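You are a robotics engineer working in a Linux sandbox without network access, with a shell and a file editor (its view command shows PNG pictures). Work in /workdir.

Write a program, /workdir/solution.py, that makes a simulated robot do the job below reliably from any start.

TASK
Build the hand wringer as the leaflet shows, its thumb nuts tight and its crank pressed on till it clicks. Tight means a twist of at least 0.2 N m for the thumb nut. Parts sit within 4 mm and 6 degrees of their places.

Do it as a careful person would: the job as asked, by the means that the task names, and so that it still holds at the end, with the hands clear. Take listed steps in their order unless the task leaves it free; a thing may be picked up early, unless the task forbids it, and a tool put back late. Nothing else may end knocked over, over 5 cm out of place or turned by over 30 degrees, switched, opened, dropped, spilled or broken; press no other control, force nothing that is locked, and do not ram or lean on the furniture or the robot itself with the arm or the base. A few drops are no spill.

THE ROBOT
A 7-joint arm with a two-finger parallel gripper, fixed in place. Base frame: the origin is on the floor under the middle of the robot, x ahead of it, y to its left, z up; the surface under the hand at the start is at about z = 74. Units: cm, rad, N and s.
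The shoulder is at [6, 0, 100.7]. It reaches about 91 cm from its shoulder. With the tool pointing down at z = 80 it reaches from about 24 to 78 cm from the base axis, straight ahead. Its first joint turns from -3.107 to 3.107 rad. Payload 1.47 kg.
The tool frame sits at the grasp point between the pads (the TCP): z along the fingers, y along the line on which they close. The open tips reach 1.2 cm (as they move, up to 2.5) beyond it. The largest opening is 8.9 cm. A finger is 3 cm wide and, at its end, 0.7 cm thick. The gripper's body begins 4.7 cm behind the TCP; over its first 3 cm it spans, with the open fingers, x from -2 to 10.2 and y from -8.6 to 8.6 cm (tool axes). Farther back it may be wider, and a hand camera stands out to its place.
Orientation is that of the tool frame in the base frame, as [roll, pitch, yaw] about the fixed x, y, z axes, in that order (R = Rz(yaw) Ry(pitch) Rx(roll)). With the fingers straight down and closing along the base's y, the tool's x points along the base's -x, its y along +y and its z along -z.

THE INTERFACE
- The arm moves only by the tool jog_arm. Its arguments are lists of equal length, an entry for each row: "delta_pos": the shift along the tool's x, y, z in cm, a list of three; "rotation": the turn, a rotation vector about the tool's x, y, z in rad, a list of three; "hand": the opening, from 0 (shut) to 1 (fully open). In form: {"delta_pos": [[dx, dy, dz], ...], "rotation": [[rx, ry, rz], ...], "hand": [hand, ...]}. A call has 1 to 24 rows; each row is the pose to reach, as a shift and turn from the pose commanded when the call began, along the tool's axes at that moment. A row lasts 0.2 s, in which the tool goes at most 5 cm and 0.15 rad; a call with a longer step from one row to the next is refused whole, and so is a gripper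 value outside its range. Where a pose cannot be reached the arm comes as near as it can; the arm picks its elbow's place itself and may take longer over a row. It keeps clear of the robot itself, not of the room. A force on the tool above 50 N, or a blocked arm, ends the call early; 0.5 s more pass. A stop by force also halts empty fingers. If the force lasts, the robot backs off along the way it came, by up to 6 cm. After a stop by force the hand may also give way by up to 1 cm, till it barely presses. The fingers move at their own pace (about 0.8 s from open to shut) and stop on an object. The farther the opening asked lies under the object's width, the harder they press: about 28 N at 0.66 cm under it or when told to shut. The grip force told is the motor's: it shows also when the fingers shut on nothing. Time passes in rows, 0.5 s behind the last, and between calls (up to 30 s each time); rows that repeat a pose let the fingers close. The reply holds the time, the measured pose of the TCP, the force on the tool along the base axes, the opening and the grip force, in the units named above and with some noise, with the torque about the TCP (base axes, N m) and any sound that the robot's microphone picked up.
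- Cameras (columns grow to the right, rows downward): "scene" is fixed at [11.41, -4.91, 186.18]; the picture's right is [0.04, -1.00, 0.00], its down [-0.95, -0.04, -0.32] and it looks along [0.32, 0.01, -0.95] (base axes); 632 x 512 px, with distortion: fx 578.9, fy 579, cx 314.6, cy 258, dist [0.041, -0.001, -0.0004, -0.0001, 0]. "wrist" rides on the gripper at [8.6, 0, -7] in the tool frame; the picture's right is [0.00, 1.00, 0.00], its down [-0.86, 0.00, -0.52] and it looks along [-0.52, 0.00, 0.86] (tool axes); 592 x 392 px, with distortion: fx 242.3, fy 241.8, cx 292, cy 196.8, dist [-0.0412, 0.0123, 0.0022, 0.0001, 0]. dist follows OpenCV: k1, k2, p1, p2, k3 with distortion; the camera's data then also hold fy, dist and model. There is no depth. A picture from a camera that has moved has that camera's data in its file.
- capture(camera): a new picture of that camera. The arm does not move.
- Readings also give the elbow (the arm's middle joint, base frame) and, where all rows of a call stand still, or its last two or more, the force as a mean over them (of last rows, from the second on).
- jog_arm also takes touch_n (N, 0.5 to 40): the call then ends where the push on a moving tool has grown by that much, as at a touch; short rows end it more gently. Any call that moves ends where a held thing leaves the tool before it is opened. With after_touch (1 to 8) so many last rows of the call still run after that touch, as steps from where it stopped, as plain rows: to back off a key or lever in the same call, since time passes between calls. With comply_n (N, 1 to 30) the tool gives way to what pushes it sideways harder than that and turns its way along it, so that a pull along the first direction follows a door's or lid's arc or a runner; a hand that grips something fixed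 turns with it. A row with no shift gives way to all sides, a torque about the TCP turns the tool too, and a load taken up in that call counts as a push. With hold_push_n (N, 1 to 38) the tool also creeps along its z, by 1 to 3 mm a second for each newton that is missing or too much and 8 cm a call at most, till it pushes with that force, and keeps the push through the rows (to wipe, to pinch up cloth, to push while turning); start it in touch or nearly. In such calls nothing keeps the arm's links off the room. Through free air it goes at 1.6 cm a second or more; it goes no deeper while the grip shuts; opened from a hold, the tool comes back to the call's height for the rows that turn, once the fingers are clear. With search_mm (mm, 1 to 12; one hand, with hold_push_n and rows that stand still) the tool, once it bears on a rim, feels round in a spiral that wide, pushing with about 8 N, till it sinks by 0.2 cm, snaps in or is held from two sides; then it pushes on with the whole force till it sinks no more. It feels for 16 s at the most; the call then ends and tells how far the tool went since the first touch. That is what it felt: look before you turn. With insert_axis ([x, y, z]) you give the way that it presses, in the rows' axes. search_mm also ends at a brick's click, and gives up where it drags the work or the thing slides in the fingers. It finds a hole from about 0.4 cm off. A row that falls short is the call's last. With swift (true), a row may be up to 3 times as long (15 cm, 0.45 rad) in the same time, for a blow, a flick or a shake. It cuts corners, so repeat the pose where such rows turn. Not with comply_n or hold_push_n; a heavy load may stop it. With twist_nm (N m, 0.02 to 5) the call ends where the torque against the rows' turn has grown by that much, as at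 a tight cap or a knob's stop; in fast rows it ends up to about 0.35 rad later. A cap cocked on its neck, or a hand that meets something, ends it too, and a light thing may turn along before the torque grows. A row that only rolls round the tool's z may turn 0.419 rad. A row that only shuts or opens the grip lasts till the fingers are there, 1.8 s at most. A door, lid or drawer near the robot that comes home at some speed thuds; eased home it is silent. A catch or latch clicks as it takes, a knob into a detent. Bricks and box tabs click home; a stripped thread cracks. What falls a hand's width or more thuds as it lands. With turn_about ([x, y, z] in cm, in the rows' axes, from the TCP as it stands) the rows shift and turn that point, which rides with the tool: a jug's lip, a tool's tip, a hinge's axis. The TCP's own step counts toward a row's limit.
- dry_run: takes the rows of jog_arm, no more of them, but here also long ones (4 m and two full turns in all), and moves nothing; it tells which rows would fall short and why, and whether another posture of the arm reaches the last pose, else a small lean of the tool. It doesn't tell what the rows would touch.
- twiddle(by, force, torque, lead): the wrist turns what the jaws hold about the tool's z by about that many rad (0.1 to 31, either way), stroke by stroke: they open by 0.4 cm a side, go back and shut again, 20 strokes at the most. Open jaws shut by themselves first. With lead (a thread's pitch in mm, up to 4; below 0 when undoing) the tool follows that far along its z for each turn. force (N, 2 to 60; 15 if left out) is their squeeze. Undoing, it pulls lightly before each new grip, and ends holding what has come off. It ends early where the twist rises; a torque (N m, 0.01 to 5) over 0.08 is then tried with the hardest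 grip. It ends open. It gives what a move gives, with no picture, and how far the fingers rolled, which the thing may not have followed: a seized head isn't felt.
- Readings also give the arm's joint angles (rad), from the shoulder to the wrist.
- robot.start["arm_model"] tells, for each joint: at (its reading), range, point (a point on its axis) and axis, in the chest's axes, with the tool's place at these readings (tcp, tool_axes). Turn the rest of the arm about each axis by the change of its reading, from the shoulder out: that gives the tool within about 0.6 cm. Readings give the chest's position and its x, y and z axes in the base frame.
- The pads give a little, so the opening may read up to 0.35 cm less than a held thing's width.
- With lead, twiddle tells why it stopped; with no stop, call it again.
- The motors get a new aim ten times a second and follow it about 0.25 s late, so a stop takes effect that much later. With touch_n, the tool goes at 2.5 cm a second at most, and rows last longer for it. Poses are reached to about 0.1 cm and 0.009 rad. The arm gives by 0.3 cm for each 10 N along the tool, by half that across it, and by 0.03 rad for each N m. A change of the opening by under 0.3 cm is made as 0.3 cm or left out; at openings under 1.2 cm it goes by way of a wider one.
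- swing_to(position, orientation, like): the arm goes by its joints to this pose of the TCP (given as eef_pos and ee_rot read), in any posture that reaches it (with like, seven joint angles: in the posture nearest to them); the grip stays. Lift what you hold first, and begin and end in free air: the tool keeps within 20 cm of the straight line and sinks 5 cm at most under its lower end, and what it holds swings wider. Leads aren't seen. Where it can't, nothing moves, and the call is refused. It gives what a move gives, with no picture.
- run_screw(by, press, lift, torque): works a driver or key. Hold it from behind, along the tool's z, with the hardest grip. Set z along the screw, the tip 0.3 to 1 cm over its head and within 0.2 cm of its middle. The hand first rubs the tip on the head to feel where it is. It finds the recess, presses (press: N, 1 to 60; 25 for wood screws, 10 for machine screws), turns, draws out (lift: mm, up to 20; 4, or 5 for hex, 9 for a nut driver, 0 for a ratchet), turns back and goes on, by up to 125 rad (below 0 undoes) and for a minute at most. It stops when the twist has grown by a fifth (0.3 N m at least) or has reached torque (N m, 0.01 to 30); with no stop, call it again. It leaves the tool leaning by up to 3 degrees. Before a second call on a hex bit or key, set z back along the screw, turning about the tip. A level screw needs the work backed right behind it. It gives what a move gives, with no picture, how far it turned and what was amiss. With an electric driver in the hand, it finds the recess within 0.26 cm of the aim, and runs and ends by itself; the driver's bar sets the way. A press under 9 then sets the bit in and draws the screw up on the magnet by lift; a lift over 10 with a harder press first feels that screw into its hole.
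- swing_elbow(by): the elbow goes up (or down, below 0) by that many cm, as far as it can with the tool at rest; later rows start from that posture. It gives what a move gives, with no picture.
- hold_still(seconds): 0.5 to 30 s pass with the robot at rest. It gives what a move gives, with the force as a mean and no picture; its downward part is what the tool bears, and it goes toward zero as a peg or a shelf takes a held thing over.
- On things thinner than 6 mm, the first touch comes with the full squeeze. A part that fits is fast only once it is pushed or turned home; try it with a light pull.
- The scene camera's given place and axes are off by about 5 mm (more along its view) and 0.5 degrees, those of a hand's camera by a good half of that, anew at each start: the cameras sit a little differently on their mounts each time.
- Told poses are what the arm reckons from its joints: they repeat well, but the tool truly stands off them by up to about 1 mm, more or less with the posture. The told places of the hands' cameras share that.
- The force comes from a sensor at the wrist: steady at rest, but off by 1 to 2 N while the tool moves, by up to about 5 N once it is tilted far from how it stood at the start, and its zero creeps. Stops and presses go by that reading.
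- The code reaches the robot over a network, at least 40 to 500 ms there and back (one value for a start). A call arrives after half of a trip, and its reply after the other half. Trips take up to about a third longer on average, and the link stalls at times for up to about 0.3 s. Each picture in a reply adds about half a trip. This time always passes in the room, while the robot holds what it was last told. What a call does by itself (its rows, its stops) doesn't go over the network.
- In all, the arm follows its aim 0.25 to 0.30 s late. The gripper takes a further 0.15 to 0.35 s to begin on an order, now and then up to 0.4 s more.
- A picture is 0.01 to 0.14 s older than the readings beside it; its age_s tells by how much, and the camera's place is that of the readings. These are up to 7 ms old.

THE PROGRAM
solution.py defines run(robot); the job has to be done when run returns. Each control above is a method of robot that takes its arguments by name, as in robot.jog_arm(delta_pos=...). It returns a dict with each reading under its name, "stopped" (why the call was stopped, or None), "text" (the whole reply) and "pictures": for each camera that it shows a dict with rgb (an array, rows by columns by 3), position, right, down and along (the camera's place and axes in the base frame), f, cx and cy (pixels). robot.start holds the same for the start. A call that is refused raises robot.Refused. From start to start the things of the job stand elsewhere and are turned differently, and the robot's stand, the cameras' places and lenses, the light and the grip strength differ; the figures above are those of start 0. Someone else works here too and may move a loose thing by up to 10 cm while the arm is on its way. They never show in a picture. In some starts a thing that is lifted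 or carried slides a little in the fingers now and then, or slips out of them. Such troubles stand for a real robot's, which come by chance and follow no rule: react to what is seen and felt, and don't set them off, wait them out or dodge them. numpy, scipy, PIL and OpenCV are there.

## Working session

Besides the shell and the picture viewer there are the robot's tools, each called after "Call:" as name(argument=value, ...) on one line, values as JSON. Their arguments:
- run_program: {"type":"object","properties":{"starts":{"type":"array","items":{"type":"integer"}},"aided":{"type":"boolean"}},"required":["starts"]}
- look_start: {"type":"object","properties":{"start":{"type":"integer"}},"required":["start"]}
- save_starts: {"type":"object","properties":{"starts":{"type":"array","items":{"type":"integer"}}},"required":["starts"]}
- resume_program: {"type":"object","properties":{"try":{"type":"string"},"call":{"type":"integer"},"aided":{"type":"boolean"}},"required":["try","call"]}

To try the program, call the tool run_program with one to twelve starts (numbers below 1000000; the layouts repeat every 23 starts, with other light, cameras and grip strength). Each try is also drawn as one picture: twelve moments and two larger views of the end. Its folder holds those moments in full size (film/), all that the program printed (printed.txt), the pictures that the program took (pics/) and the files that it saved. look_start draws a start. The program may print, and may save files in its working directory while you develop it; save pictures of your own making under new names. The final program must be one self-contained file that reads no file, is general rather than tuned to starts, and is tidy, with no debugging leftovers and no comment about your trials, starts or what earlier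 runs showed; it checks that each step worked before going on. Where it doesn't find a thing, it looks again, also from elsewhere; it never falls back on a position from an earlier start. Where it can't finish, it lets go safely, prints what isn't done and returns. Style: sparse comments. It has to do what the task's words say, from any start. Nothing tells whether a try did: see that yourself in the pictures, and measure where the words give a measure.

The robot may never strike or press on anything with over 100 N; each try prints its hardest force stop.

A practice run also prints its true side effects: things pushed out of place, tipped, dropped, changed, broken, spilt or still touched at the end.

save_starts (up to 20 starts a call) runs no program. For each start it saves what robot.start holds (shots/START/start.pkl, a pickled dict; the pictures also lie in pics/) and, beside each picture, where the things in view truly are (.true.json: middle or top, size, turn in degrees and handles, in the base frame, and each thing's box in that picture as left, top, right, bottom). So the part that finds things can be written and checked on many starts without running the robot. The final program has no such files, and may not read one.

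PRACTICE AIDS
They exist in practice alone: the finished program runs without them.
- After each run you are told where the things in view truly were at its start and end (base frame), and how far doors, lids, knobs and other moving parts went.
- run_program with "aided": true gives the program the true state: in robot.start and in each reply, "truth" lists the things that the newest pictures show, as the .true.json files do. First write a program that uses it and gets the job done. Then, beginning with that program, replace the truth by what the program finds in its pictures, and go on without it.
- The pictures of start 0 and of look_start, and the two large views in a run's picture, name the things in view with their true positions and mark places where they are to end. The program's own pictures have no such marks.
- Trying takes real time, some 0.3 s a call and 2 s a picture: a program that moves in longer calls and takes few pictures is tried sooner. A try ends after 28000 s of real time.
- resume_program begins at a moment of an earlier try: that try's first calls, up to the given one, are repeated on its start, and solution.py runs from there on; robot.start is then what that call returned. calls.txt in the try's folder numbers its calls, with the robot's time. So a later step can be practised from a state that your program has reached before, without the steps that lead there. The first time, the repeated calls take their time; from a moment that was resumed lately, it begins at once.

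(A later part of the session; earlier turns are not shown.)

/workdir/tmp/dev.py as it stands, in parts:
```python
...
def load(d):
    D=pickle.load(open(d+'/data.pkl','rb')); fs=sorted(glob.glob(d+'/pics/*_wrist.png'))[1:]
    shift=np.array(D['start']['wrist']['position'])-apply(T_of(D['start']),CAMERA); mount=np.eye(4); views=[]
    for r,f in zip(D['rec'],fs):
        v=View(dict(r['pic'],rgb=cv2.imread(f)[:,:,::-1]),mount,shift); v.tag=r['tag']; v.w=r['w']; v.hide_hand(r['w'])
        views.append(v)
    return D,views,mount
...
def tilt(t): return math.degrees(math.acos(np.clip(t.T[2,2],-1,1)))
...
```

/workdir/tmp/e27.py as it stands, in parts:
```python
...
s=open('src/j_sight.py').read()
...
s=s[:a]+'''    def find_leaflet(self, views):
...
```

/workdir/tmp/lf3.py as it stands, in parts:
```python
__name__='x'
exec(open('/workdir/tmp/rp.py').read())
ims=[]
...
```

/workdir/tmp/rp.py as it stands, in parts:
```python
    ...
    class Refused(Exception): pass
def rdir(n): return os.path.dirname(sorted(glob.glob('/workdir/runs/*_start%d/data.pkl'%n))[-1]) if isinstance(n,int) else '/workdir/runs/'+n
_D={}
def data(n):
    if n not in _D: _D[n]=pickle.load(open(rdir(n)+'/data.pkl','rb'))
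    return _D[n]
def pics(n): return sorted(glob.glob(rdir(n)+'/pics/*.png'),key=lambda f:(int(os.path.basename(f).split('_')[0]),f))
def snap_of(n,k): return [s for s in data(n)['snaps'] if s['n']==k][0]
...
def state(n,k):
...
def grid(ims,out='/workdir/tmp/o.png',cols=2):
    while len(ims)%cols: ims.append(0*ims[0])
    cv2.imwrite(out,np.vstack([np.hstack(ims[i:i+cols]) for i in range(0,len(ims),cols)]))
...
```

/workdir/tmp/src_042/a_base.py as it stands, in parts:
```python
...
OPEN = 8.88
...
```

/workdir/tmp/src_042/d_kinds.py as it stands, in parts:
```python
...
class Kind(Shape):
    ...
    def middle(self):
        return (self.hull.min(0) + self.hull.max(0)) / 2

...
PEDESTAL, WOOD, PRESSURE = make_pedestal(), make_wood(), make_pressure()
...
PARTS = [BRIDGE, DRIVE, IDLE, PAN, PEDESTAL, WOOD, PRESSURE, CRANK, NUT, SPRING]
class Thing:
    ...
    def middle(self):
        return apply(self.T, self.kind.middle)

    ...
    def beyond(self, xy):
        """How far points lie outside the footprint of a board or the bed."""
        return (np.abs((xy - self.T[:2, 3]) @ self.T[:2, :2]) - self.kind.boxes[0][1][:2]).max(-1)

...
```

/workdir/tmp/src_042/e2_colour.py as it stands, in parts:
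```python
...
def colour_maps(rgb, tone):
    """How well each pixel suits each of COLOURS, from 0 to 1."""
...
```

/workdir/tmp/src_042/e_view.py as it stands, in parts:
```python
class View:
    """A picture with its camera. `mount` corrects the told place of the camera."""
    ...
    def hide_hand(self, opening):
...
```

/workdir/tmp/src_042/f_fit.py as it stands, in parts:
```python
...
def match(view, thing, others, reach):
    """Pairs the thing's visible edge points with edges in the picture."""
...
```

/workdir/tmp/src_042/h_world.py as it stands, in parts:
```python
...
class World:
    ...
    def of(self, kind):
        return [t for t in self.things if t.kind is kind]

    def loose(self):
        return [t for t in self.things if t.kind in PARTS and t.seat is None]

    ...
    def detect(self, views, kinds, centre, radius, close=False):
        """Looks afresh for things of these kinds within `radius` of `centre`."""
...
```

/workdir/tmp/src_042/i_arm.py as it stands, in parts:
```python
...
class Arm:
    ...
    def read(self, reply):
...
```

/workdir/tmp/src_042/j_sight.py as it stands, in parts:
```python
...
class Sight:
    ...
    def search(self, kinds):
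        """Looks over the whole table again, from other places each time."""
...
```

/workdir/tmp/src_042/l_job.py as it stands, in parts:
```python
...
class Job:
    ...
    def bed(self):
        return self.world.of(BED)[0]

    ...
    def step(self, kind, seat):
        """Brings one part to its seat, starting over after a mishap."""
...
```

```bash
cd /workdir && cat src/d_kinds.py src/c_shape.py
```

```text
# The closing direction (None: any across the part's axis), the width, where the fingertips may go
# (spots on the part, with shifts across the fingers and along them), and the extra cost of a makeshift grip.
Grip = collections.namedtuple("Grip", "across width spots sideways deeper cost", defaults=((0.0,), (0.0,), 0.0))


class Kind(Shape):
    """A kind of part: its shape, colours, ways of lying, like turns and places to grip."""

    def __init__(self, name, count, colours, step, axis=None):
        super().__init__(step)
        self.name, self.count, self.colours, self.axis = name, count, colours.split(), axis
        self.rests, self.twins, self.grips = [np.eye(3)], [np.eye(3), rz(math.pi)], []
        self.lookalike, self.marks, self.berth = None, None, 0.0

    def hull(self):
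        points = [np.array(list(itertools.product(*zip(lo, hi)))) for lo, hi in self.boxes]
        rims = Shape()
        for centre, axis, lo, hi, radius in self.rounds:
            for t in (lo, hi):
                rims.ring(centre + np.eye(3)[axis] * t, axis, radius, start=-math.pi / 16, n=16)
        return np.vstack(points + [rims.points])

    def middle(self):
        return (self.hull.min(0) + self.hull.max(0)) / 2

    def radius(self):
        return np.linalg.norm(self.hull - self.middle, axis=1).max()

    def skin(self):
        return np.vstack([self.hull, self.edges(np.array([70.0, 80.0, 90.0]))[0][::3]])

    def marrow(self):
        X = self.middle + np.ptp(self.hull, axis=0) * (np.random.default_rng(0).random((1500, 3)) - 0.5)
        return X[self.distance(X) < -0.18][:120]

    def resting(self, R, xy, level):
        """The pose with axes R whose middle is over xy and whose lowest point is at `level`."""
        return pose([*(np.asarray(xy[:2]) - (R @ self.middle)[:2]), level - (self.hull @ R[2]).min()], R)


def make_bed():
    k = Kind("bed", 1, "green", 0.6)
    k.box((-14.5, -6.5, 0), (14.5, 6.5, 2.0))
    k.outline(rectangle(14.43, 6.45), 2.0)
    k.outline(rectangle(9.37, 3.17), 2.36)
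    k.outline(rectangle(9.11, 2.91), 2.36)
    for x, y in rectangle(ROD_X, ROD_Y):
        k.rod((x, y, 0), 2, 2.0, ROD_TOP, 0.4, rings=(1,))
    return k


def make_pan():
    k = Kind("drip pan", 1, "pale", 0.5)
    k.box((-8.98, -2.82, 0), (8.98, 2.82, 1.52))
    k.outline(rectangle(8.98, 2.79), 0)
    k.outline(rectangle(8.98, 2.79), 1.52)
    k.outline(rectangle(8.7, 2.58), 1.52)
    k.grips = [Grip(1, 5.6, [(0, 0, 0.7)], (0.0, 1.5))]
    return k


def make_block(name, colour, height, grooves):
    k = Kind(name, 2, colour, 0.3)
    k.box((-1.08, -4.15, 0), (1.08, 4.15, height))
    k.prism(rectangle(1.08, 4.17), 0, height)
    for z, side in itertools.product((0, height), (-1, 1)):
        k.ring((0, side * ROD_Y, z), 2, 0.44, n=12)
        if z in grooves:
            k.line((-1.08, side * 0.56, z), (1.08, side * 0.56, z))
    for z, x in itertools.product(grooves, (-1.08, 1.08)):
        k.ring((x, 0, z), 0, 0.56, math.pi * (z > 0), math.pi, n=6)
    k.rests += [ry(math.pi / 2), rx(math.pi / 2)]
    depths = sorted({round(z, 1) for z in (height - 0.7, height - 1.3, height / 2, 0.7)})
    k.grips = [Grip(0, 2.2, [(0, y, z) for y in (0, -1.3, 1.3, -2.6, 2.6) for z in depths]),
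               Grip(1, 8.25, [(0, 0, z) for z in depths], (0.0, -0.7, 0.7), (0.0, 0.6), cost=1.0)]
    return k


def make_pedestal():
    k = make_block("pedestal block", "green", 4.93, [4.93])
    k.rests.append(ry(math.pi))
    k.lookalike, k.marks = pose((0, 0, 4.93), ry(math.pi)), Kind("notch", 1, "green", 0.3)
    for x in (-1.08, 1.08):
        k.marks.ring((x, 0, 4.93), 0, 0.56, math.pi + 0.35, math.pi - 0.7, n=12)
    k.marks.boxes = k.boxes
    return k


def make_wood():
    k = make_block("wooden block", "brown", 4.03, [0, 4.03])
    k.twins += [rx(math.pi), ry(math.pi)]
    return k


def make_pressure():
    k = make_block("pressure block", "red", 1.72, [0])
    k.box((-1.03, -1.27, 1.03), (1.03, 1.27, 3.51))
    k.prism(rectangle(1.03, 1.25), 1.72, 3.51)
    k.rests.append(ry(math.pi))
    k.grips.append(Grip(0, 2.15, [(0, 0, 2.3)]))
    return k


def make_roller(name, colour, end):
    k = Kind(name, 1, colour, 0.5, axis=0)
    k.rod((0, 0, 0), 0, -9.68, 9.68, 2.0)
    k.rod((0, 0, 0), 0, -10.15, 10.15, 0.8, rings=())
    k.rod((0, 0, 0), 0, -12.87, end, 0.5)
    k.grips = [Grip(None, 4.0, [(0, 0, 0)], (1.5, 0.0), (1.0,))]
    return k


def make_drive():
    k = make_roller("drive roller", "pale", 16.2)
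    k.rod((0, 0, 0), 0, 14.28, COLLAR, 0.85)
    k.twins, k.lookalike = [np.eye(3)], pose(R=rz(math.pi))
    return k


def make_idle():
    return make_roller("idle roller", "tan", 12.87)


def make_bridge():
    k = Kind("bridge", 1, "red", 0.4)
    half = [(10.4, -1.5), (10.4, -4.18), (12.6, -4.18), (12.6, 4.18), (10.4, 4.18), (10.4, 1.5)]
    k.prism(half + [(-x, -y) for x, y in half], 0.08, 0.76)
    k.prism(rectangle(7.42, 0.65), 0.76, 2.52)
    k.box((-12.6, -1.5, 0), (12.6, 1.5, 0.8))
    k.box((10.4, -4.2, 0), (12.6, 4.2, 0.8))
    k.box((-12.6, -4.2, 0), (-10.4, 4.2, 0.8))
    k.box((-7.5, -0.7, 0), (7.5, 0.7, 2.6))
    for x, y in rectangle(ROD_X, ROD_Y):
        k.ring((x, y, 0.76), 2, 0.45, n=12)
    k.grips = [Grip(1, 1.4, [(0, 0, z) for z in (1.1, 1.5, 1.9, 2.2)])]
    return k


def make_spring():
    k = Kind("spring", 4, "black", 0.2, axis=2)
    k.rod((0, 0, 0), 2, 0, 2.25, 0.72)
    k.rests.append(ry(math.pi / 2))
    k.twins = [np.eye(3), rx(math.pi)]
    k.grips = [Grip(across, width, [(0, 0, 1.15)], (0.0, -0.5, 0.5, -1.0, 1.0), (0.0, 0.45))
               for across, width in ((None, 1.5), (2, 2.3))]
    return k


def make_nut():
    k = Kind("thumb nut", 4, "brass", 0.2, axis=2)
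    k.rod((0, 0, 0), 2, 0.43, 1.54, 1.28)
    k.rod((0, 0, 0), 2, 0, 0.43, 0.84, rings=(0,))
    for z in (0, 1.54):
        k.ring((0, 0, z), 2, 0.38, n=12)
    k.rests += [ry(math.pi / 2), ry(math.pi)]
    k.grips = [Grip(None, 2.6, [(0, 0, 1.0)], (0.0, -0.5, 0.5, -1.0, 1.0), (0.0, 0.45))]
    k.twins, k.lookalike = [np.eye(3)], pose((0, 0, 1.54), ry(math.pi))
    return k


def make_crank():
    k = Kind("crank", 1, "red brown", 0.25)
    k.rod((0, 0, 0), 0, 0, 1.83, 1.06)
    k.ring((0, 0, 0), 0, 0.61, n=12)
    k.box((0.85, -1.0, -4.6), (1.56, 1.0, 0))
    for x, y in itertools.product((0.85, 1.56), (-1.0, 1.0)):
        k.line((x, y, -0.9), (x, y, -3.9))
    k.rod((0, 0, -4.6), 0, 0.85, 1.56, 1.03)
    k.rod((0, 0, -4.6), 0, 1.7, 3.0, 0.75, 0.88, rings=())
    k.rod((0, 0, -4.6), 0, 3.0, 4.5, 0.88, 1.0, rings=())
    k.rod((0, 0, -4.6), 0, 4.5, 6.0, 1.0, 1.05, rings=())
    k.rod((0, 0, -4.6), 0, 6.0, 6.47, 0.86, rings=(1,))
    k.rests = [rx(math.pi / 2), rx(-math.pi / 2), ry(-1.386)]
    k.grips = [Grip(2, 6.7, [(x, 0, -2.27) for x in (1.4, 1.8, 2.2)], deeper=(0.67,)),
               Grip(0, 5.63, [(3.655, 0, -4.6)], deeper=(0.67, -0.05))]
    k.twins = [np.eye(3)]
    return k


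def make_leaflet():
    k = Kind("leaflet", 1, "pale", 0.8)
    k.box((0, -21, 0), (0.4, 21, 29.7))
    for y, z in ((-21, 0.2), (21, 29.7)):
        k.line((0, -21, z), (0, 21, z))
        k.line((0, y, 0), (0, y, 29.7))
    k.rests, k.twins, k.berth = [ry(math.pi / 6)], [np.eye(3)], 1.0
    return k


def make_fingers():
    """The outline of the open fingers, in the tool's axes."""
    k = Kind("fingers", 1, "black", 0.1)
    k.box((-2, -5, -8), (3, 5, -4.7))
    for side in (-1, 1):
        k.line((1.56, side * 4.7, 1.01), (1.56, side * 5.1, 1.01))
        k.line((1.1, side * 4.39, 0.97), (-1.1, side * 4.39, 0.97))
        k.line((-1.3, side * 4.39, 0.8), (-1.3, side * 4.39, -1.2))
        k.line((1.56, side * 5.15, 1.0), (1.56, side * 5.15, 0.0))
    return k


def make_board(name, half_width, pegs=(), chocks=()):
    k = Kind(name, 1, "wood", 0.8)
    k.box((-17, -half_width, 0), (17, half_width, BOARD))
    k.outline(rectangle(17, half_width), BOARD)
    for y in pegs:
        k.rod((2.5, y, 0), 2, BOARD, BOARD + 1.0, 0.25, rings=(1,))
        k.twins, k.lookalike = [np.eye(3)], pose(R=rz(math.pi))
    studs = [(2.5, y) for y in pegs] + [corner for x in (6, 8) for y in chocks for corner in rectangle(x, y)]
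    k.studs = np.array([(x, y, BOARD + 0.4) for x, y in studs])
    return k


BED, PAN, BRIDGE, CRANK, LEAFLET = make_bed(), make_pan(), make_bridge(), make_crank(), make_leaflet()
PEDESTAL, WOOD, PRESSURE = make_pedestal(), make_wood(), make_pressure()
DRIVE, IDLE, SPRING, NUT = make_drive(), make_idle(), make_spring(), make_nut()
FINGERS = make_fingers()
BOARDS = [make_board("roller board", 15, chocks=(3, 6, 10, 13)),
          make_board("parts board", 13, pegs=(-8.7, -2.9, 2.9, 8.7))]
SCENERY = [LEAFLET] + BOARDS
PARTS = [BRIDGE, DRIVE, IDLE, PAN, PEDESTAL, WOOD, PRESSURE, CRANK, NUT, SPRING]


class Thing:
    """Something of a kind at pose T; a fitted part also has its seat in the bed's axes."""

    def __init__(self, kind, T):
        self.kind, self.T = kind, T
        self.score, self.evidence, self.seat = 0.0, 0.0, None

    @property
    def middle(self):
        return apply(self.T, self.kind.middle)

    def distance(self, X):
        return self.kind.distance(apply(inv(self.T), X))

    def beyond(self, xy):
        """How far points lie outside the footprint of a board or the bed."""
        return (np.abs((xy - self.T[:2, 3]) @ self.T[:2, :2]) - self.kind.boxes[0][1][:2]).max(-1)

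    def entry(self, X, D, grow=0.0):
        back = inv(self.T)
        return self.kind.entry(apply(back, X), D @ back[:3, :3].T, grow)

    def clashes(self, other):
        if np.linalg.norm(self.middle - other.middle) > self.kind.radius + other.kind.radius:
            return False
        return any(b.distance(apply(a.T, a.kind.marrow)).min() < -0.15 for a, b in ((self, other), (other, self)))


class Shape:
    """A part's edges, round outlines and solids, in its own axes."""

    def __init__(self, step=0.3):
        self.step = step
        self.points, self.tangents = np.zeros((0, 3)), np.zeros((0, 3))
        self.cones, self.boxes, self.rounds = [], [], []

    def add(self, points, tangents):
        self.points = np.vstack([self.points, points])
        self.tangents = np.vstack([self.tangents, np.broadcast_to(tangents, points.shape)])

    def fractions(self, length):
        n = max(2, int(length / self.step + 0.37))
        return ((np.arange(n) + 0.7) / (n + 0.4))[:, None]

    def line(self, a, b):
        a, b = np.array(a, float), np.array(b, float)
        self.add(a + (b - a) * self.fractions(np.linalg.norm(b - a)), unit(b - a))

    def ring(self, centre, axis, radius, start=0.0, sweep=2 * math.pi, n=24):
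        u, v = np.eye(3)[(axis + 1) % 3], np.eye(3)[(axis + 2) % 3]
        a = (start + sweep * (np.arange(n) + 0.5) / n)[:, None]
        self.add(centre + radius * (np.cos(a) * u + np.sin(a) * v), np.cos(a) * v - np.sin(a) * u)

    def outline(self, corners, z):
        for a, b in zip(corners, corners[1:] + corners[:1]):
            self.line((*a, z), (*b, z))

    def prism(self, corners, lo, hi):
        self.outline(corners, lo)
        self.outline(corners, hi)
        for c in corners:
            self.line((*c, lo), (*c, hi))

    def box(self, lo, hi):
        self.boxes.append((np.array(lo, float), np.array(hi, float)))

    def rod(self, centre, axis, lo, hi, radius, end_radius=None, rings=(0, 1)):
        ends = [np.array(centre, float) + np.eye(3)[axis] * t for t in (lo, hi)]
        radii = (radius, end_radius or radius)
        f = self.fractions(hi - lo)
        self.cones.append((ends[0] + (ends[1] - ends[0]) * f, axis, radii[0] + (radii[1] - radii[0]) * f))
        self.rounds.append((np.array(centre, float), axis, lo, hi, sum(radii) / 2))
        for i in rings:
            self.ring(ends[i], axis, radii[i], n=24 if radius > 0.6 else 12)

    def edges(self, eye):
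        """Points and tangents of all edges, with the outlines of round solids as seen from `eye`."""
        points, tangents = [self.points], [self.tangents]
        for spine, axis, radius in self.cones:
            a = np.eye(3)[axis]
            d = (eye - spine[0]) * (1 - a)
            s = np.minimum(radius / (np.linalg.norm(d) + 1e-9), 1.0)
            d = unit(d)
            side = np.cross(a, d)
            for sign in (-1, 1):
                points.append(spine + radius * (s * d + sign * np.sqrt(1 - s * s) * side))
                tangents.append(np.broadcast_to(a, spine.shape))
        return np.vstack(points), np.vstack(tangents)

    def entry(self, X, D, grow=0.0):
        """The least t >= 0 at which each ray X + t D is inside a solid; inf if it never is."""
        D = np.where(np.abs(D) < 1e-9, 1e-9, D)
        X = np.broadcast_to(X, D.shape)
        best = np.full(len(D), np.inf)
        for lo, hi in self.boxes:
            g = np.maximum(grow, (lo - hi) * 0.45)
            a, b = (lo - g - X) / D, (hi + g - X) / D
            near, far = np.maximum(np.minimum(a, b).max(1), 0), np.maximum(a, b).min(1)
            best = np.where(near < far, np.minimum(best, near), best)
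        for centre, axis, lo, hi, radius in self.rounds:
            Y = X - centre
            i, j = (axis + 1) % 3, (axis + 2) % 3
            A = D[:, i] ** 2 + D[:, j] ** 2
            B = D[:, i] * Y[:, i] + D[:, j] * Y[:, j]
            root = np.sqrt(np.maximum(B * B - A * (Y[:, i] ** 2 + Y[:, j] ** 2 - (radius + grow) ** 2), 0))
            a, b = (lo - grow - Y[:, axis]) / D[:, axis], (hi + grow - Y[:, axis]) / D[:, axis]
            near = np.maximum(np.maximum(np.minimum(a, b), (-B - root) / A), 0)
            far = np.minimum(np.maximum(a, b), (-B + root) / A)
            best = np.where(near < far, np.minimum(best, near), best)
        return best

    def distance(self, X):
        """Distance of points from the solids, negative inside."""
        best = np.full(len(X), np.inf)
        for lo, hi in self.boxes:
            d = np.maximum(lo - X, X - hi)
            best = np.minimum(best, np.linalg.norm(np.maximum(d, 0), axis=1) + np.minimum(d.max(1), 0))
        for centre, axis, lo, hi, radius in self.rounds:
            Y = X - centre
            a = np.maximum(lo - Y[:, axis], Y[:, axis] - hi)
            r = np.hypot(Y[:, (axis + 1) % 3], Y[:, (axis + 2) % 3]) - radius
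            best = np.minimum(best, np.hypot(np.maximum(a, 0), np.maximum(r, 0)) + np.minimum(np.maximum(a, r), 0))
        return best


def rectangle(x, y):
    return [(-x, -y), (x, -y), (x, y), (-x, y)]
```

```bash
cd /workdir && export OMP_NUM_THREADS=1 OPENBLAS_NUM_THREADS=1 && awk '$1>=495 && $1<=545' runs/042_start78217/calls.txt | tr '\n' ';'; cat > tmp/rf.py <<'E'
exec(open('/workdir/tmp/rp.py').read())
def fview(folder,call,n,width):
    e=data(n)['end']; d='/workdir/runs/'+folder+'/pics/%03d_wrist'%call
    v=View(dict(json.load(open(d+'.json')),rgb=cv2.imread(d+'.png')[:,:,::-1]),e['mount'].copy(),e['shift'])
    v.hide_hand(width); v.colours=colour_maps(v.rgb,e['tone']); return v
def fcalls(folder): return sorted(int(os.path.basename(f).split('_')[0]) for f in glob.glob('/workdir/runs/'+folder+'/pics/*_wrist.png'))
def fshow(folder,calls,cols=3,sc=0.8):
    ims=[]
    for c in calls:
        im=cv2.resize(cv2.imread('/workdir/runs/%s/pics/%03d_wrist.png'%(folder,c)),None,fx=sc,fy=sc,interpolation=cv2.INTER_AREA); cv2.putText(im,str(c),(4,14),0,.5,(0,255,255),1); ims.append(im)
    grid(ims,cols=cols)
E
python3 -c "
exec(open('tmp/rf.py').read())
fshow('042_start78217',[495,501,504,510,512,515,520,527,529])"
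```

```text
495 975.6 s capture;496 977.1 s jog_arm;497 979.5 s jog_arm;498 980.7 s swing_to;499 981.5 s jog_arm;500 983.1 s jog_arm;501 983.2 s capture;502 984.6 s jog_arm;503 987.4 s jog_arm;504 989.2 s jog_arm;505 992.2 s jog_arm;506 994.2 s jog_arm;507 995.4 s jog_arm;508 995.5 s capture;509 997.8 s jog_arm;510 1001.5 s swing_to;511 1001.6 s capture;512 1004.1 s swing_to;513 1004.2 s capture;514 1007.2 s jog_arm;515 1008.8 s jog_arm;516 1008.8 s capture;517 1011.3 s jog_arm;518 1012.8 s jog_arm;519 1014.6 s jog_arm;520 1014.6 s capture;521 1016.2 s jog_arm;522 1018.4 s jog_arm;523 1020.4 s swing_to;524 1020.9 s jog_arm;525 1023.5 s jog_arm;526 1025.5 s jog_arm;527 1025.6 s capture;528 1028.7 s swing_to;529 1028.8 s capture;530 1030.8 s swing_to;531 1030.9 s capture;532 1033.1 s swing_to;533 1033.2 s capture;534 1035.1 s jog_arm;535 1035.2 s capture;536 1037.1 s jog_arm;537 1037.2 s capture;538 1039.1 s jog_arm;539 1039.2 s capture;540 1041.1 s jog_arm;541 1041.2 s capture;542 1043.1 s jog_arm;543 1043.2 s capture;544 1045.1 s jog_arm;545 1045.1 s capture;[ WARN:0@0.500] global loadsave.cpp:275 findDecoder imread_('/workdir/runs/042_start78217/pics/495_wrist.png'): can't open/read file: check file path/integrity
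Traceback (most recent call last):
  File "<string>", line 3, in <module>
    fshow('042_start78217',[495,501,504,510,512,515,520,527,529])
    ~~~~~^^^^^^^^^^^^^^^^^^^^^^^^^^^^^^^^^^^^^^^^^^^^^^^^^^^^^^^^
  File "<string>", line 10, in fshow
cv2.error: OpenCV(4.12.0) /io/opencv/modules/imgproc/src/resize.cpp:4208: error: (-215:Assertion failed) !ssize.empty() in function 'resize'
```

View /workdir/tmp/o.png

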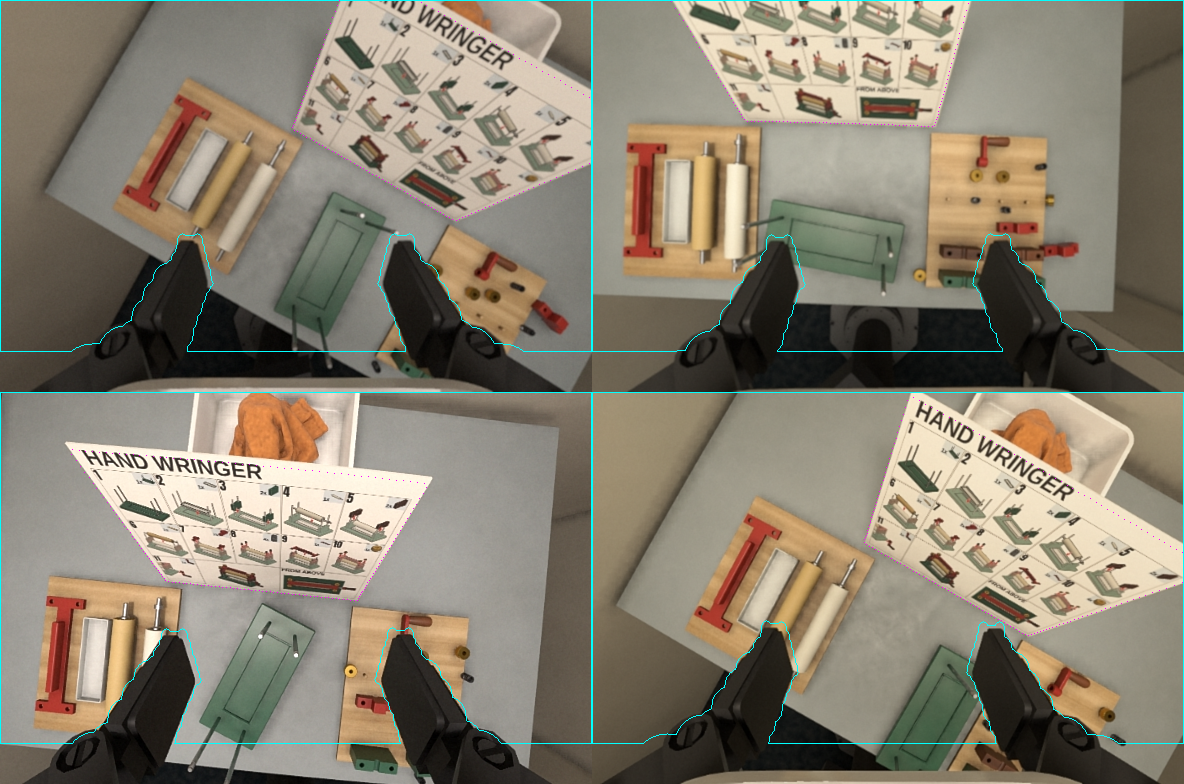

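```bash
cd /workdir && export OMP_NUM_THREADS=1 OPENBLAS_NUM_THREADS=1 && cat > tmp/rf.py <<'E'
exec(open('/workdir/tmp/rp.py').read())
def fmap(folder):
    caps=[int(l.split()[0]) for l in open('/workdir/runs/'+folder+'/calls.txt') if 'capture' in l]
    fs=[f for f in sorted(glob.glob('/workdir/runs/'+folder+'/pics/*.png'),key=lambda f:int(os.path.basename(f).split('_')[0])) if not os.path.basename(f).startswith('000')]
    return dict(zip(caps,fs))
def fview(folder,call,n,width):
    e=data(n)['end']; d=fmap(folder)[call][:-4]
    v=View(dict(json.load(open(d+'.json')),rgb=cv2.imread(d+'.png')[:,:,::-1]),e['mount'].copy(),e['shift'])
    v.hide_hand(width); v.colours=colour_maps(v.rgb,e['tone']); return v
def fshow(folder,lo,hi,cols=3,sc=0.8):
    ims=[]
    for c,f in fmap(folder).items():
        if lo<=c<=hi:
            im=cv2.resize(cv2.imread(f),None,fx=sc,fy=sc,interpolation=cv2.INTER_AREA); cv2.putText(im,str(c),(4,14),0,.5,(0,255,255),1); ims.append(im)
    grid(ims,cols=cols)
E
python3 -c "
exec(open('tmp/rf.py').read())
fshow('042_start78217',495,531)"
```

```text
(no output)
```

View /workdir/tmp/o.png

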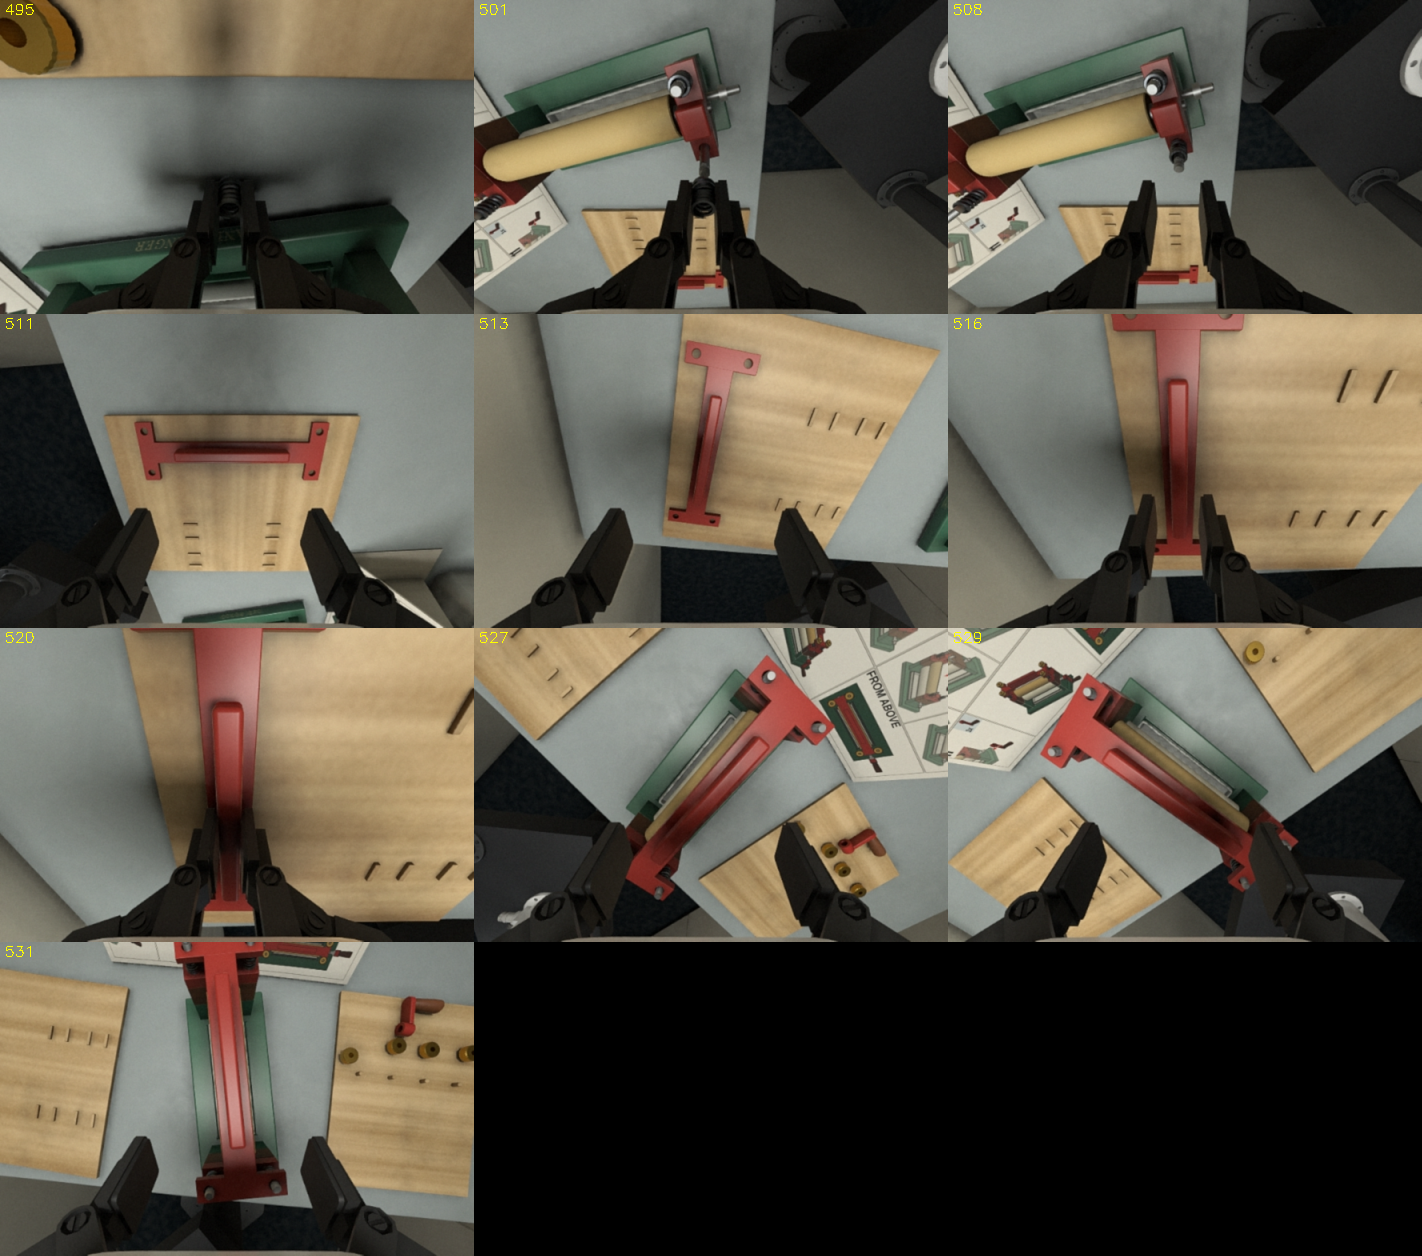

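```bash
cd /workdir && cat > tmp/slips.py <<'E'
import glob,re
for f in sorted(glob.glob('runs/*/log.txt')):
    L=open(f).read().split('\n'); step=''; pick=None
    for i,l in enumerate(L):
        if l.startswith('STEP'): step=l[5:40]
        if 'memorise' in l:
            m=[x for x in L[:i] if re.match(r'\s*\.\d+ ',x)][-1]; pick=m
        if 'left the tool' in l or ('Lost' in l and '!!' in l and 'left the tool' not in L[i-1]):
            g=lambda s:re.search(r' t(\d+) \[([^\]]*)\]',s)
            a,b=g(l) or g(L[i-1]),g(pick) if pick else None
            if a: print(f.split('/')[1],step[:28],'|',' '.join(l.split()[:3]),'dt',b and int(a[1])-int(b[1]),'from',b and b[2],'at',a[2],'thud' if 'thud' in l else '', L[i+1].split()[1] if '!!' in L[i+1] else '')
E
python3 tmp/slips.py | cut -c1-200 | tail -70; ls runs/*/log.txt | wc -l
```

```text
018_start230 drip pan [0.  0.  2.1] call  | .70 jog_a 5 dt None from None at 39.39, -9.4, 99.48 thud find_bed
018_start230 drip pan [0.  0.  2.1] call  | .163 jog_a 3 dt None from None at 61.67, -44.02, 79.2  
021_start253 drip pan [0.  0.  2.1] call  | .64 jog_a 5 dt 11 from 46.78, 34.68, 77.76 at 47.43, -1.28, 95.51  mount
021_start253 wooden block [-11.5   0.     | .182 swing t339 dt 6 from 40.53, -41.21, 80.72 at 39.29, 6.87, 100.72 thud mount
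021_start257 thumb nut [11.5  3.  16.2] c | !! tighten Lost dt 207 from 59.76, 27.79, 77.98 at 21.41, 33.85, 93.78  
021_start257 thumb nut [11.5  3.  16.2] c | .800 jog_a 5 dt 13 from 48.81, 36.84, 77.93 at 31.9, 28.51, 100.04  mount
021_start257 thumb nut [11.5  3.  16.2] c | !! tighten Lost dt 320 from 43.85, 20.09, 77.94 at 21.08, 34.24, 95.52  
021_start262 wooden block [-11.5   0.     | .130 jog_a 4 dt 2 from 40.51, -26.15, 80.8 at 40.51, -26.14, 85.84  pick
021_start262 thumb nut [-11.5  -3.   16.2 | .409 jog_a 4 dt 2 from 56.73, -16.72, 77.95 at 56.65, -16.73, 82.94  pick
021_start262 crank [15.1  0.   7.1] call  | .713 swing t1990 dt 14 from 37.91, -28.67, 77.5 at 39.87, -29.07, 93.75 thud set_down
021_start264 spring [11.5  3.  13. ] call | .427 swing t778 dt 5 from 47.61, -14.0, 78.23 at 53.3, 6.86, 98.2 thud mount
025_start267 drip pan [0.  0.  2.1] call  | .29 jog_a 4 dt 2 from 15.77, 70.81, 77.79 at 15.82, 70.8, 82.77  pick
026_start266 drip pan [0.  0.  2.1] call  | .66 jog_a 4 dt 2 from 6.37, 74.07, 79.34 at 6.41, 74.04, 84.28  pick
030_start271 crank [15.1  0.   7.1] call  | .695 jog_a 4 dt 57 from 37.29, -37.33, 77.52 at 56.11, -13.88, 83.34  press_on
030_start273 spring [11.5 -3.  13. ] call | .344 jog_a 7 dt 3 from 71.65, 11.72, 78.12 at 71.61, 11.7, 90.28  mount
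030_start273 thumb nut [11.5 -3.  16.2] c | .564 swing t1502 dt 5 from 54.04, 14.0, 78.02 at 42.09, 30.26, 101.24 thud mount
030_start275 spring [-11.5   3.   13. ] c | .331 jog_a 7 dt 5 from 70.69, 4.17, 77.37 at 70.65, 4.13, 97.41 thud mount
030_start275 crank [15.1  0.   7.1] call  | .657 jog_a 4 dt 128 from 68.28, 26.55, 77.54 at 52.22, 40.0, 82.55  mount
030_start275 crank [15.1  0.   7.1] call  | .707 jog_a 4 dt 2 from 55.54, 2.0, 77.69 at 55.53, 2.0, 82.71  pick
030_start276 crank [15.1  0.   7.1] call  | .631 jog_a 1 dt 138 from 62.08, -34.38, 77.51 at 62.8, -11.77, 86.02  set_down
030_start283 spring [11.5 -3.  13. ] call | .351 swing t643 dt 5 from 53.87, 10.14, 77.45 at 51.07, 30.54, 97.42 thud mount
030_start283 spring [11.5 -3.  13. ] call | .388 swing t703 dt 24 from 52.74, 23.48, 78.08 at 44.14, 54.99, 103.4 thud find_bed
030_start287 pedestal block [-11.5   0.   | .72 jog_a 8 dt 4 from 34.85, -12.97, 79.44 at 34.87, -12.95, 102.44 thud mount
030_start287 crank [15.1  0.   7.1] call  | .814 swing t2039 dt 64 from 62.06, -14.48, 77.51 at 43.85, -4.14, 104.29 thud find_bed
030_start289 thumb nut [-11.5  -3.   16.2 | .398 jog_a 4 dt 2 from 44.66, 23.97, 77.02 at 44.65, 23.96, 81.94  pick
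030_start291 spring [11.5 -3.  13. ] call | .336 swing t725 dt 5 from 46.0, -22.61, 78.15 at 46.01, -22.65, 98.16  mount
030_start292 wooden block [-11.5   0.     | .145 jog_a 7 dt 4 from 57.76, 13.71, 80.8 at 57.71, 13.69, 95.67 thud mount
030_start292 pressure block [11.5  0.  11 | .265 jog_a 4 dt 2 from 74.66, 17.96, 79.47 at 74.68, 17.99, 84.49  pick
030_start292 crank [15.1  0.   7.1] call  | .864 jog_a 4 dt 67 from 54.47, 13.8, 77.5 at 36.37, 62.48, 80.86  mount
032_start300 pedestal block [-11.5   0.   | .72 jog_a 7 dt 3 from 45.15, 18.5, 81.13 at 45.1, 18.5, 93.41  mount
032_start300 thumb nut [-11.5   3.   16.2 | .527 jog_a 4 dt 2 from 67.61, 9.3, 77.17 at 67.58, 9.29, 82.11  pick
032_start300 crank [15.1  0.   7.1] call  | .682 jog_a 4 dt 3 from 68.13, 33.8, 77.43 at 68.13, 33.86, 82.45  pick
032_start300 crank [15.1  0.   7.1] call  | .706 swing t2015 dt 8 from 67.87, 34.08, 77.34 at 21.37, 54.89, 99.67 thud mount
032_start305 drip pan [0.  0.  2.1] call  | .42 swing t92 dt 6 from 18.17, 65.42, 77.84 at 41.95, 42.32, 98.49 thud mount
032_start305 pressure block [-11.5   0.   | .258 jog_a 7 dt 3 from 68.71, 10.4, 79.78 at 68.75, 10.4, 96.34 thud mount
032_start305 pressure block [11.5  0.  11 | .302 jog_a 4 dt 2 from 70.29, 11.64, 76.89 at 70.22, 11.63, 81.82  pick
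032_start309 spring [11.5  3.  13. ] call | .306 jog_a 4 dt 2 from 69.75, 17.69, 78.2 at 69.77, 17.66, 83.18  pick
032_start311 spring [11.5  3.  13. ] call | .292 swing t655 dt 7 from 57.43, 23.18, 78.23 at 44.42, 32.63, 98.67 thud mount
032_start311 thumb nut [-11.5   3.   16.2 | .540 jog_a 7 dt 5 from 64.73, 34.92, 78.03 at 62.07, 33.37, 98.01 thud mount
033_start329 thumb nut [-11.5  -3.   16.2 | .434 jog_a 5 dt 7 from 42.63, 27.72, 77.54 at 42.62, 27.7, 97.49 thud mount
033_start333 thumb nut [-11.5   3.   16.2 | .537 swing t1390 dt 18 from 52.14, -13.36, 78.08 at 52.27, 18.09, 104.08 thud find_bed
033_start333 crank [15.1  0.   7.1] call  | .726 jog_a 6 dt 4 from 62.05, -13.73, 77.35 at 61.98, -13.71, 93.36  mount
033_start341 thumb nut [11.5  3.  16.2] c | .467 jog_a 7 dt 3 from 71.72, 21.8, 77.17 at 70.06, 21.26, 91.24 thud mount
033_start342 thumb nut [11.5 -3.  16.2] c | .572 swing t1787 dt 5 from 78.49, 16.63, 78.12 at 55.26, 14.49, 82.32  set_down
033_start342 crank [15.1  0.   7.1] call  | .664 jog_a 4 dt 2 from 77.26, 26.75, 78.2 at 77.28, 26.76, 83.15  pick
033_start344 pedestal block [-11.5   0.   | .70 jog_a 6 dt 5 from 53.88, 2.66, 81.09 at 53.9, 2.72, 94.87 thud mount
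033_start344 wooden block [-11.5   0.     | .167 jog_a 4 dt 2 from 56.35, 5.57, 80.77 at 56.36, 5.6, 85.7  pick
035_start348 drip pan [0.  0.  2.1] call  | .41 jog_a 4 dt 2 from 47.07, 43.7, 77.7 at 47.07, 43.72, 82.74  pick
035_start348 thumb nut [-11.5   3.   16.2 | .518 jog_a 4 dt 2 from 42.04, -34.11, 77.91 at 41.98, -34.1, 82.96  pick
035_start348 thumb nut [-11.5   3.   16.2 | .539 jog_a 7 dt 3 from 55.24, -36.97, 77.81 at 55.27, -36.99, 92.79 thud mount
035_start349 spring [11.5 -3.  13. ] call | .419 jog_a 7 dt 4 from 65.41, 18.7, 78.04 at 65.37, 18.69, 98.07 thud mount
035_start349 thumb nut [11.5  3.  16.2] c | .530 jog_a 4 dt 1 from 48.73, 36.73, 77.89 at 48.75, 36.78, 82.88  pick
035_start350 crank [15.1  0.   7.1] call  | .559 jog_a 4 dt 2 from 77.56, 27.07, 78.3 at 77.55, 27.07, 83.26  pick
035_start350 crank [15.1  0.   7.1] call  | .605 jog_a 4 dt 2 from 53.88, 12.75, 77.39 at 53.86, 12.77, 82.39  pick
035_start351 bridge [ 0.   0.  15.4] call | .367 swing t737 dt 6 from 13.05, 70.35, 78.89 at 36.2, 51.68, 100.45 thud mount
043_start101222 pressure block [11.5  0.  11 | .250 jog_a 7 dt 4 from 52.91, 19.24, 79.74 at 52.89, 19.19, 94.7 thud mount
043_start101222 thumb nut [11.5 -3.  16.2] c | .543 jog_a 7 dt 4 from 65.85, 14.1, 78.01 at 65.78, 14.14, 89.17  mount
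043_start96621 pressure block [11.5  0.  11 | .249 jog_a 4 dt 2 from 56.41, 22.84, 79.75 at 56.35, 22.83, 84.7  pick
043_start96621 spring [-11.5  -3.   13. ] c | .297 swing t660 dt 6 from 75.68, 10.54, 77.2 at 47.99, 46.34, 97.29 thud mount
043_start96621 thumb nut [-11.5  -3.   16.2 | .489 jog_a 17 dt 12 from 66.21, 28.39, 77.96 at 43.87, 48.68, 95.18  start_thread
88
```

```bash
cd /workdir && export OMP_NUM_THREADS=1 OPENBLAS_NUM_THREADS=1 && awk '$1>=55 && $1<=190' runs/042_start101222/calls.txt | awk '{printf "%s:%s%s ", $1, substr($4,1,1), int($2)}'; python3 -c "
exec(open('tmp/rf.py').read())
fshow('042_start101222',60,100,4,0.6)"
```

```text
55:j141 56:c141 57:j143 58:s146 59:c146 60:s149 61:c150 62:j158 63:j160 64:c160 65:j163 66:j164 67:j166 68:c167 69:j169 70:j170 71:j174 72:j176 73:s180 74:c180 75:s183 76:c184 77:s186 78:c186 79:s191 80:j193 81:c193 82:j195 83:s198 84:j199 85:c200 86:j203 87:s206 88:j207 89:c208 90:j210 91:c210 92:j214 93:c215 94:j217 95:s220 96:j222 97:c222 98:j226 99:s229 100:j234 101:c235 102:j238 103:j239 104:j242 105:j245 106:j246 107:j252 108:j253 109:s256 110:j257 111:c258 112:s261 113:c261 114:j275 115:j276 116:c276 117:j279 118:j281 119:j283 120:c283 121:j285 122:j287 123:j289 124:s291 125:j292 126:j294 127:c294 128:j296 129:j299 130:j304 131:j306 132:j308 133:c308 134:j311 135:s313 136:j315 137:c316 138:j318 139:s321 140:j323 141:c323 142:j332 143:s338 144:j339 145:j344 146:c344 147:j347 148:j349 149:j351 150:j354 151:j355 152:j363 153:j364 154:s366 155:j368 156:c368 157:j370 158:c370 159:j378 160:s380 161:j382 162:j388 163:c388 164:j391 165:j393 166:j395 167:j398 168:j399 169:j407 170:j408 171:s411 172:j413 173:c413 174:j415 175:s418 176:j419 177:c420 178:j426 179:s428 180:j434 181:c434 182:j437 183:j438 184:j441 185:j444 186:j445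 187:j451 188:s454 189:j455 190:c456 
```

View /workdir/tmp/o.png

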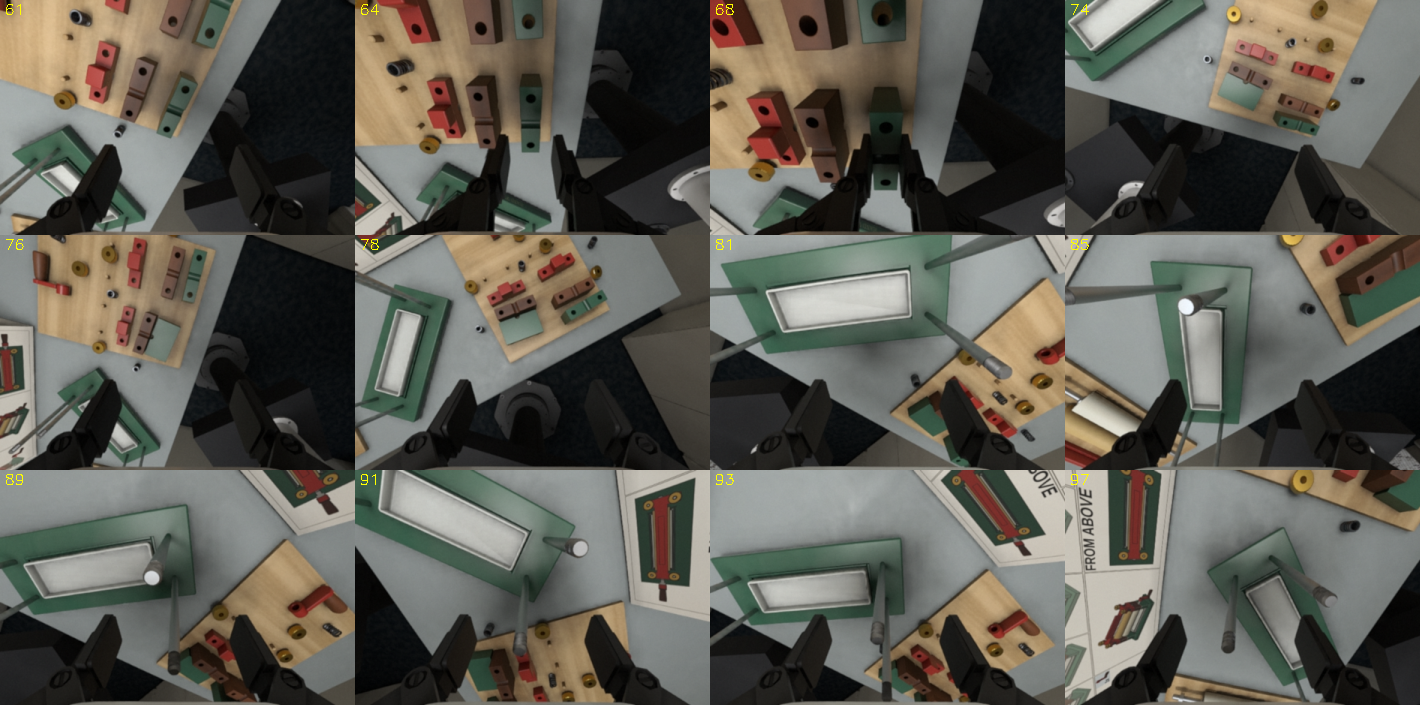

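```bash
cd /workdir && export OMP_NUM_THREADS=1 OPENBLAS_NUM_THREADS=1 && ls tmp/*.py | tr '\n' ' '; cat > tmp/t1.py <<'E'
exec(open('tmp/rf.py').read())
F='042_start101222'; n=101222
k=[s['n'] for s in data(n)['snaps'] if s['by']=='memorise'][1]
j=state(n,k); w=j.world; w.things.remove(j.arm.load); w.dropped=True
def rep(): print([(t.middle.round(1).tolist(),round(tilt(t)),round(t.score,2),round(t.evidence,1)) for t in w.of(PEDESTAL)])
rep()
V=lambda *c:[fview(F,x,n,OPEN) for x in c]
w.detect(V(74,76,78),[PEDESTAL],np.array([45.1,11.5,74]),22); rep()
for c in ((81,85),(89,91,93)):
    t=[t for t in w.of(PEDESTAL) if j.bed.beyond(t.middle[:2])<0]
    w.detect(V(*c),[PEDESTAL],t[0].middle if t else j.bed.middle,10,True); rep()
j=state(n,k); w=j.world; w.things.remove(j.arm.load); w.dropped=True
t0=time.process_time(); w.detect(V(74,76,78),PARTS[4:],np.array([45.1,11.5,74]),22); rep(); print(time.process_time()-t0)
print([(t.kind.name[:4],t.middle.round(1).tolist(),round(t.score,2)) for t in w.loose()])
E
python3 tmp/t1.py
```

```text
tmp/ba.py tmp/ba2.py tmp/body1.py tmp/cam.py tmp/cams.py tmp/dev.py tmp/dims.py tmp/e1.py tmp/e10.py tmp/e11.py tmp/e12.py tmp/e13.py tmp/e14.py tmp/e15.py tmp/e16.py tmp/e17.py tmp/e18.py tmp/e19.py tmp/e2.py tmp/e20.py tmp/e21.py tmp/e22.py tmp/e23.py tmp/e24.py tmp/e25.py tmp/e26.py tmp/e27.py tmp/e3.py tmp/e4.py tmp/e5.py tmp/e6.py tmp/e7.py tmp/e8.py tmp/e9.py tmp/ed.py tmp/exp1.py tmp/final_036.py tmp/final_042.py tmp/k.py tmp/k2.py tmp/lf.py tmp/lf2.py tmp/lf3.py tmp/lfl.py tmp/lst.py tmp/mem.py tmp/mkres.py tmp/mont.py tmp/rf.py tmp/rp.py tmp/sim.py tmp/slips.py tmp/st5.py tmp/sv.py tmp/svall.py tmp/svall2.py tmp/t1.py tmp/t10.py tmp/t11.py tmp/t12.py tmp/t13.py tmp/t14.py tmp/t15.py tmp/t16.py tmp/t17.py tmp/t18.py tmp/t19.py tmp/t2.py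 tmp/t20.py tmp/t3.py tmp/t30.py tmp/t31.py tmp/t32.py tmp/t33.py tmp/t4.py tmp/t40.py tmp/t41.py tmp/t42.py tmp/t43.py tmp/t44.py tmp/t45.py tmp/t46.py tmp/t5.py tmp/t50.py tmp/t51.py tmp/t52.py tmp/t53.py tmp/t54.py tmp/t55.py tmp/t56.py tmp/t57.py tmp/t58.py tmp/t58b.py tmp/t59.py tmp/t6.py tmp/t60.py tmp/t61.py tmp/t7.py tmp/t70.py tmp/t71.py tmp/t72.py tmp/t73.py tmp/t74.py tmp/t8.py tmp/t9.py tmp/why.py tmp/wrap.py [([54.0, 2.6, 77.4], 0, np.float64(0.57), 0.0)]
[([53.9, 2.6, 77.4], 0, np.float64(0.67), np.float64(114.8)), ([39.1, 32.2, 77.2], 90, np.float64(0.28), np.float64(20.2))]
[([53.9, 2.6, 77.4], 0, np.float64(0.67), np.float64(114.8)), ([45.5, 35.7, 76.8], 95, np.float64(0.56), np.float64(34.1))]
[([53.9, 2.6, 77.4], 0, np.float64(0.67), np.float64(114.8)), ([46.6, 41.5, 80.6], 86, np.float64(0.41), np.float64(41.0))]
[([53.9, 2.6, 77.4], 0, np.float64(0.67), np.float64(114.8)), ([46.6, 13.8, 76.1], 90, np.float64(0.54), np.float64(69.9))]
6.395239169
[('driv', [18.6, 55.1, 76.9], np.float64(0.57)), ('cran', [68.9, 26.0, 76.0], np.float64(0.59)), ('thum', [66.8, 20.6, 75.7], np.float64(0.67)), ('spri', [73.1, 20.5, 76.0], np.float64(0.53)), ('spri', [70.2, 4.0, 75.1], np.float64(0.5)), ('brid', [3.4, 70.5, 76.2], np.float64(0.64)), ('idle', [13.6, 60.1, 76.9], np.float64(0.57)), ('pede', [53.9, 2.6, 77.4], np.float64(0.67)), ('wood', [56.4, 5.5, 76.9], np.float64(0.7)), ('pres', [61.7, 10.4, 76.7], np.float64(0.65)), ('pres', [53.0, 19.2, 76.7], np.float64(0.65)), ('wood', [49.8, 15.9, 76.9], np.float64(0.6)), ('pede', [46.6, 13.8, 76.1], np.float64(0.54)), ('thum', [52.2, 27.2, 75.7], np.float64(0.67)), ('thum', [65.8, 14.1, 75.7], np.float64(0.65)), ('spri', [59.7, 17.6, 76.0], np.float64(0.43)), ('thum', [63.8, 1.4, 75.1], np.float64(0.62)), ('spri', [43.8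, 22.7, 75.1], np.float64(0.36))]
```

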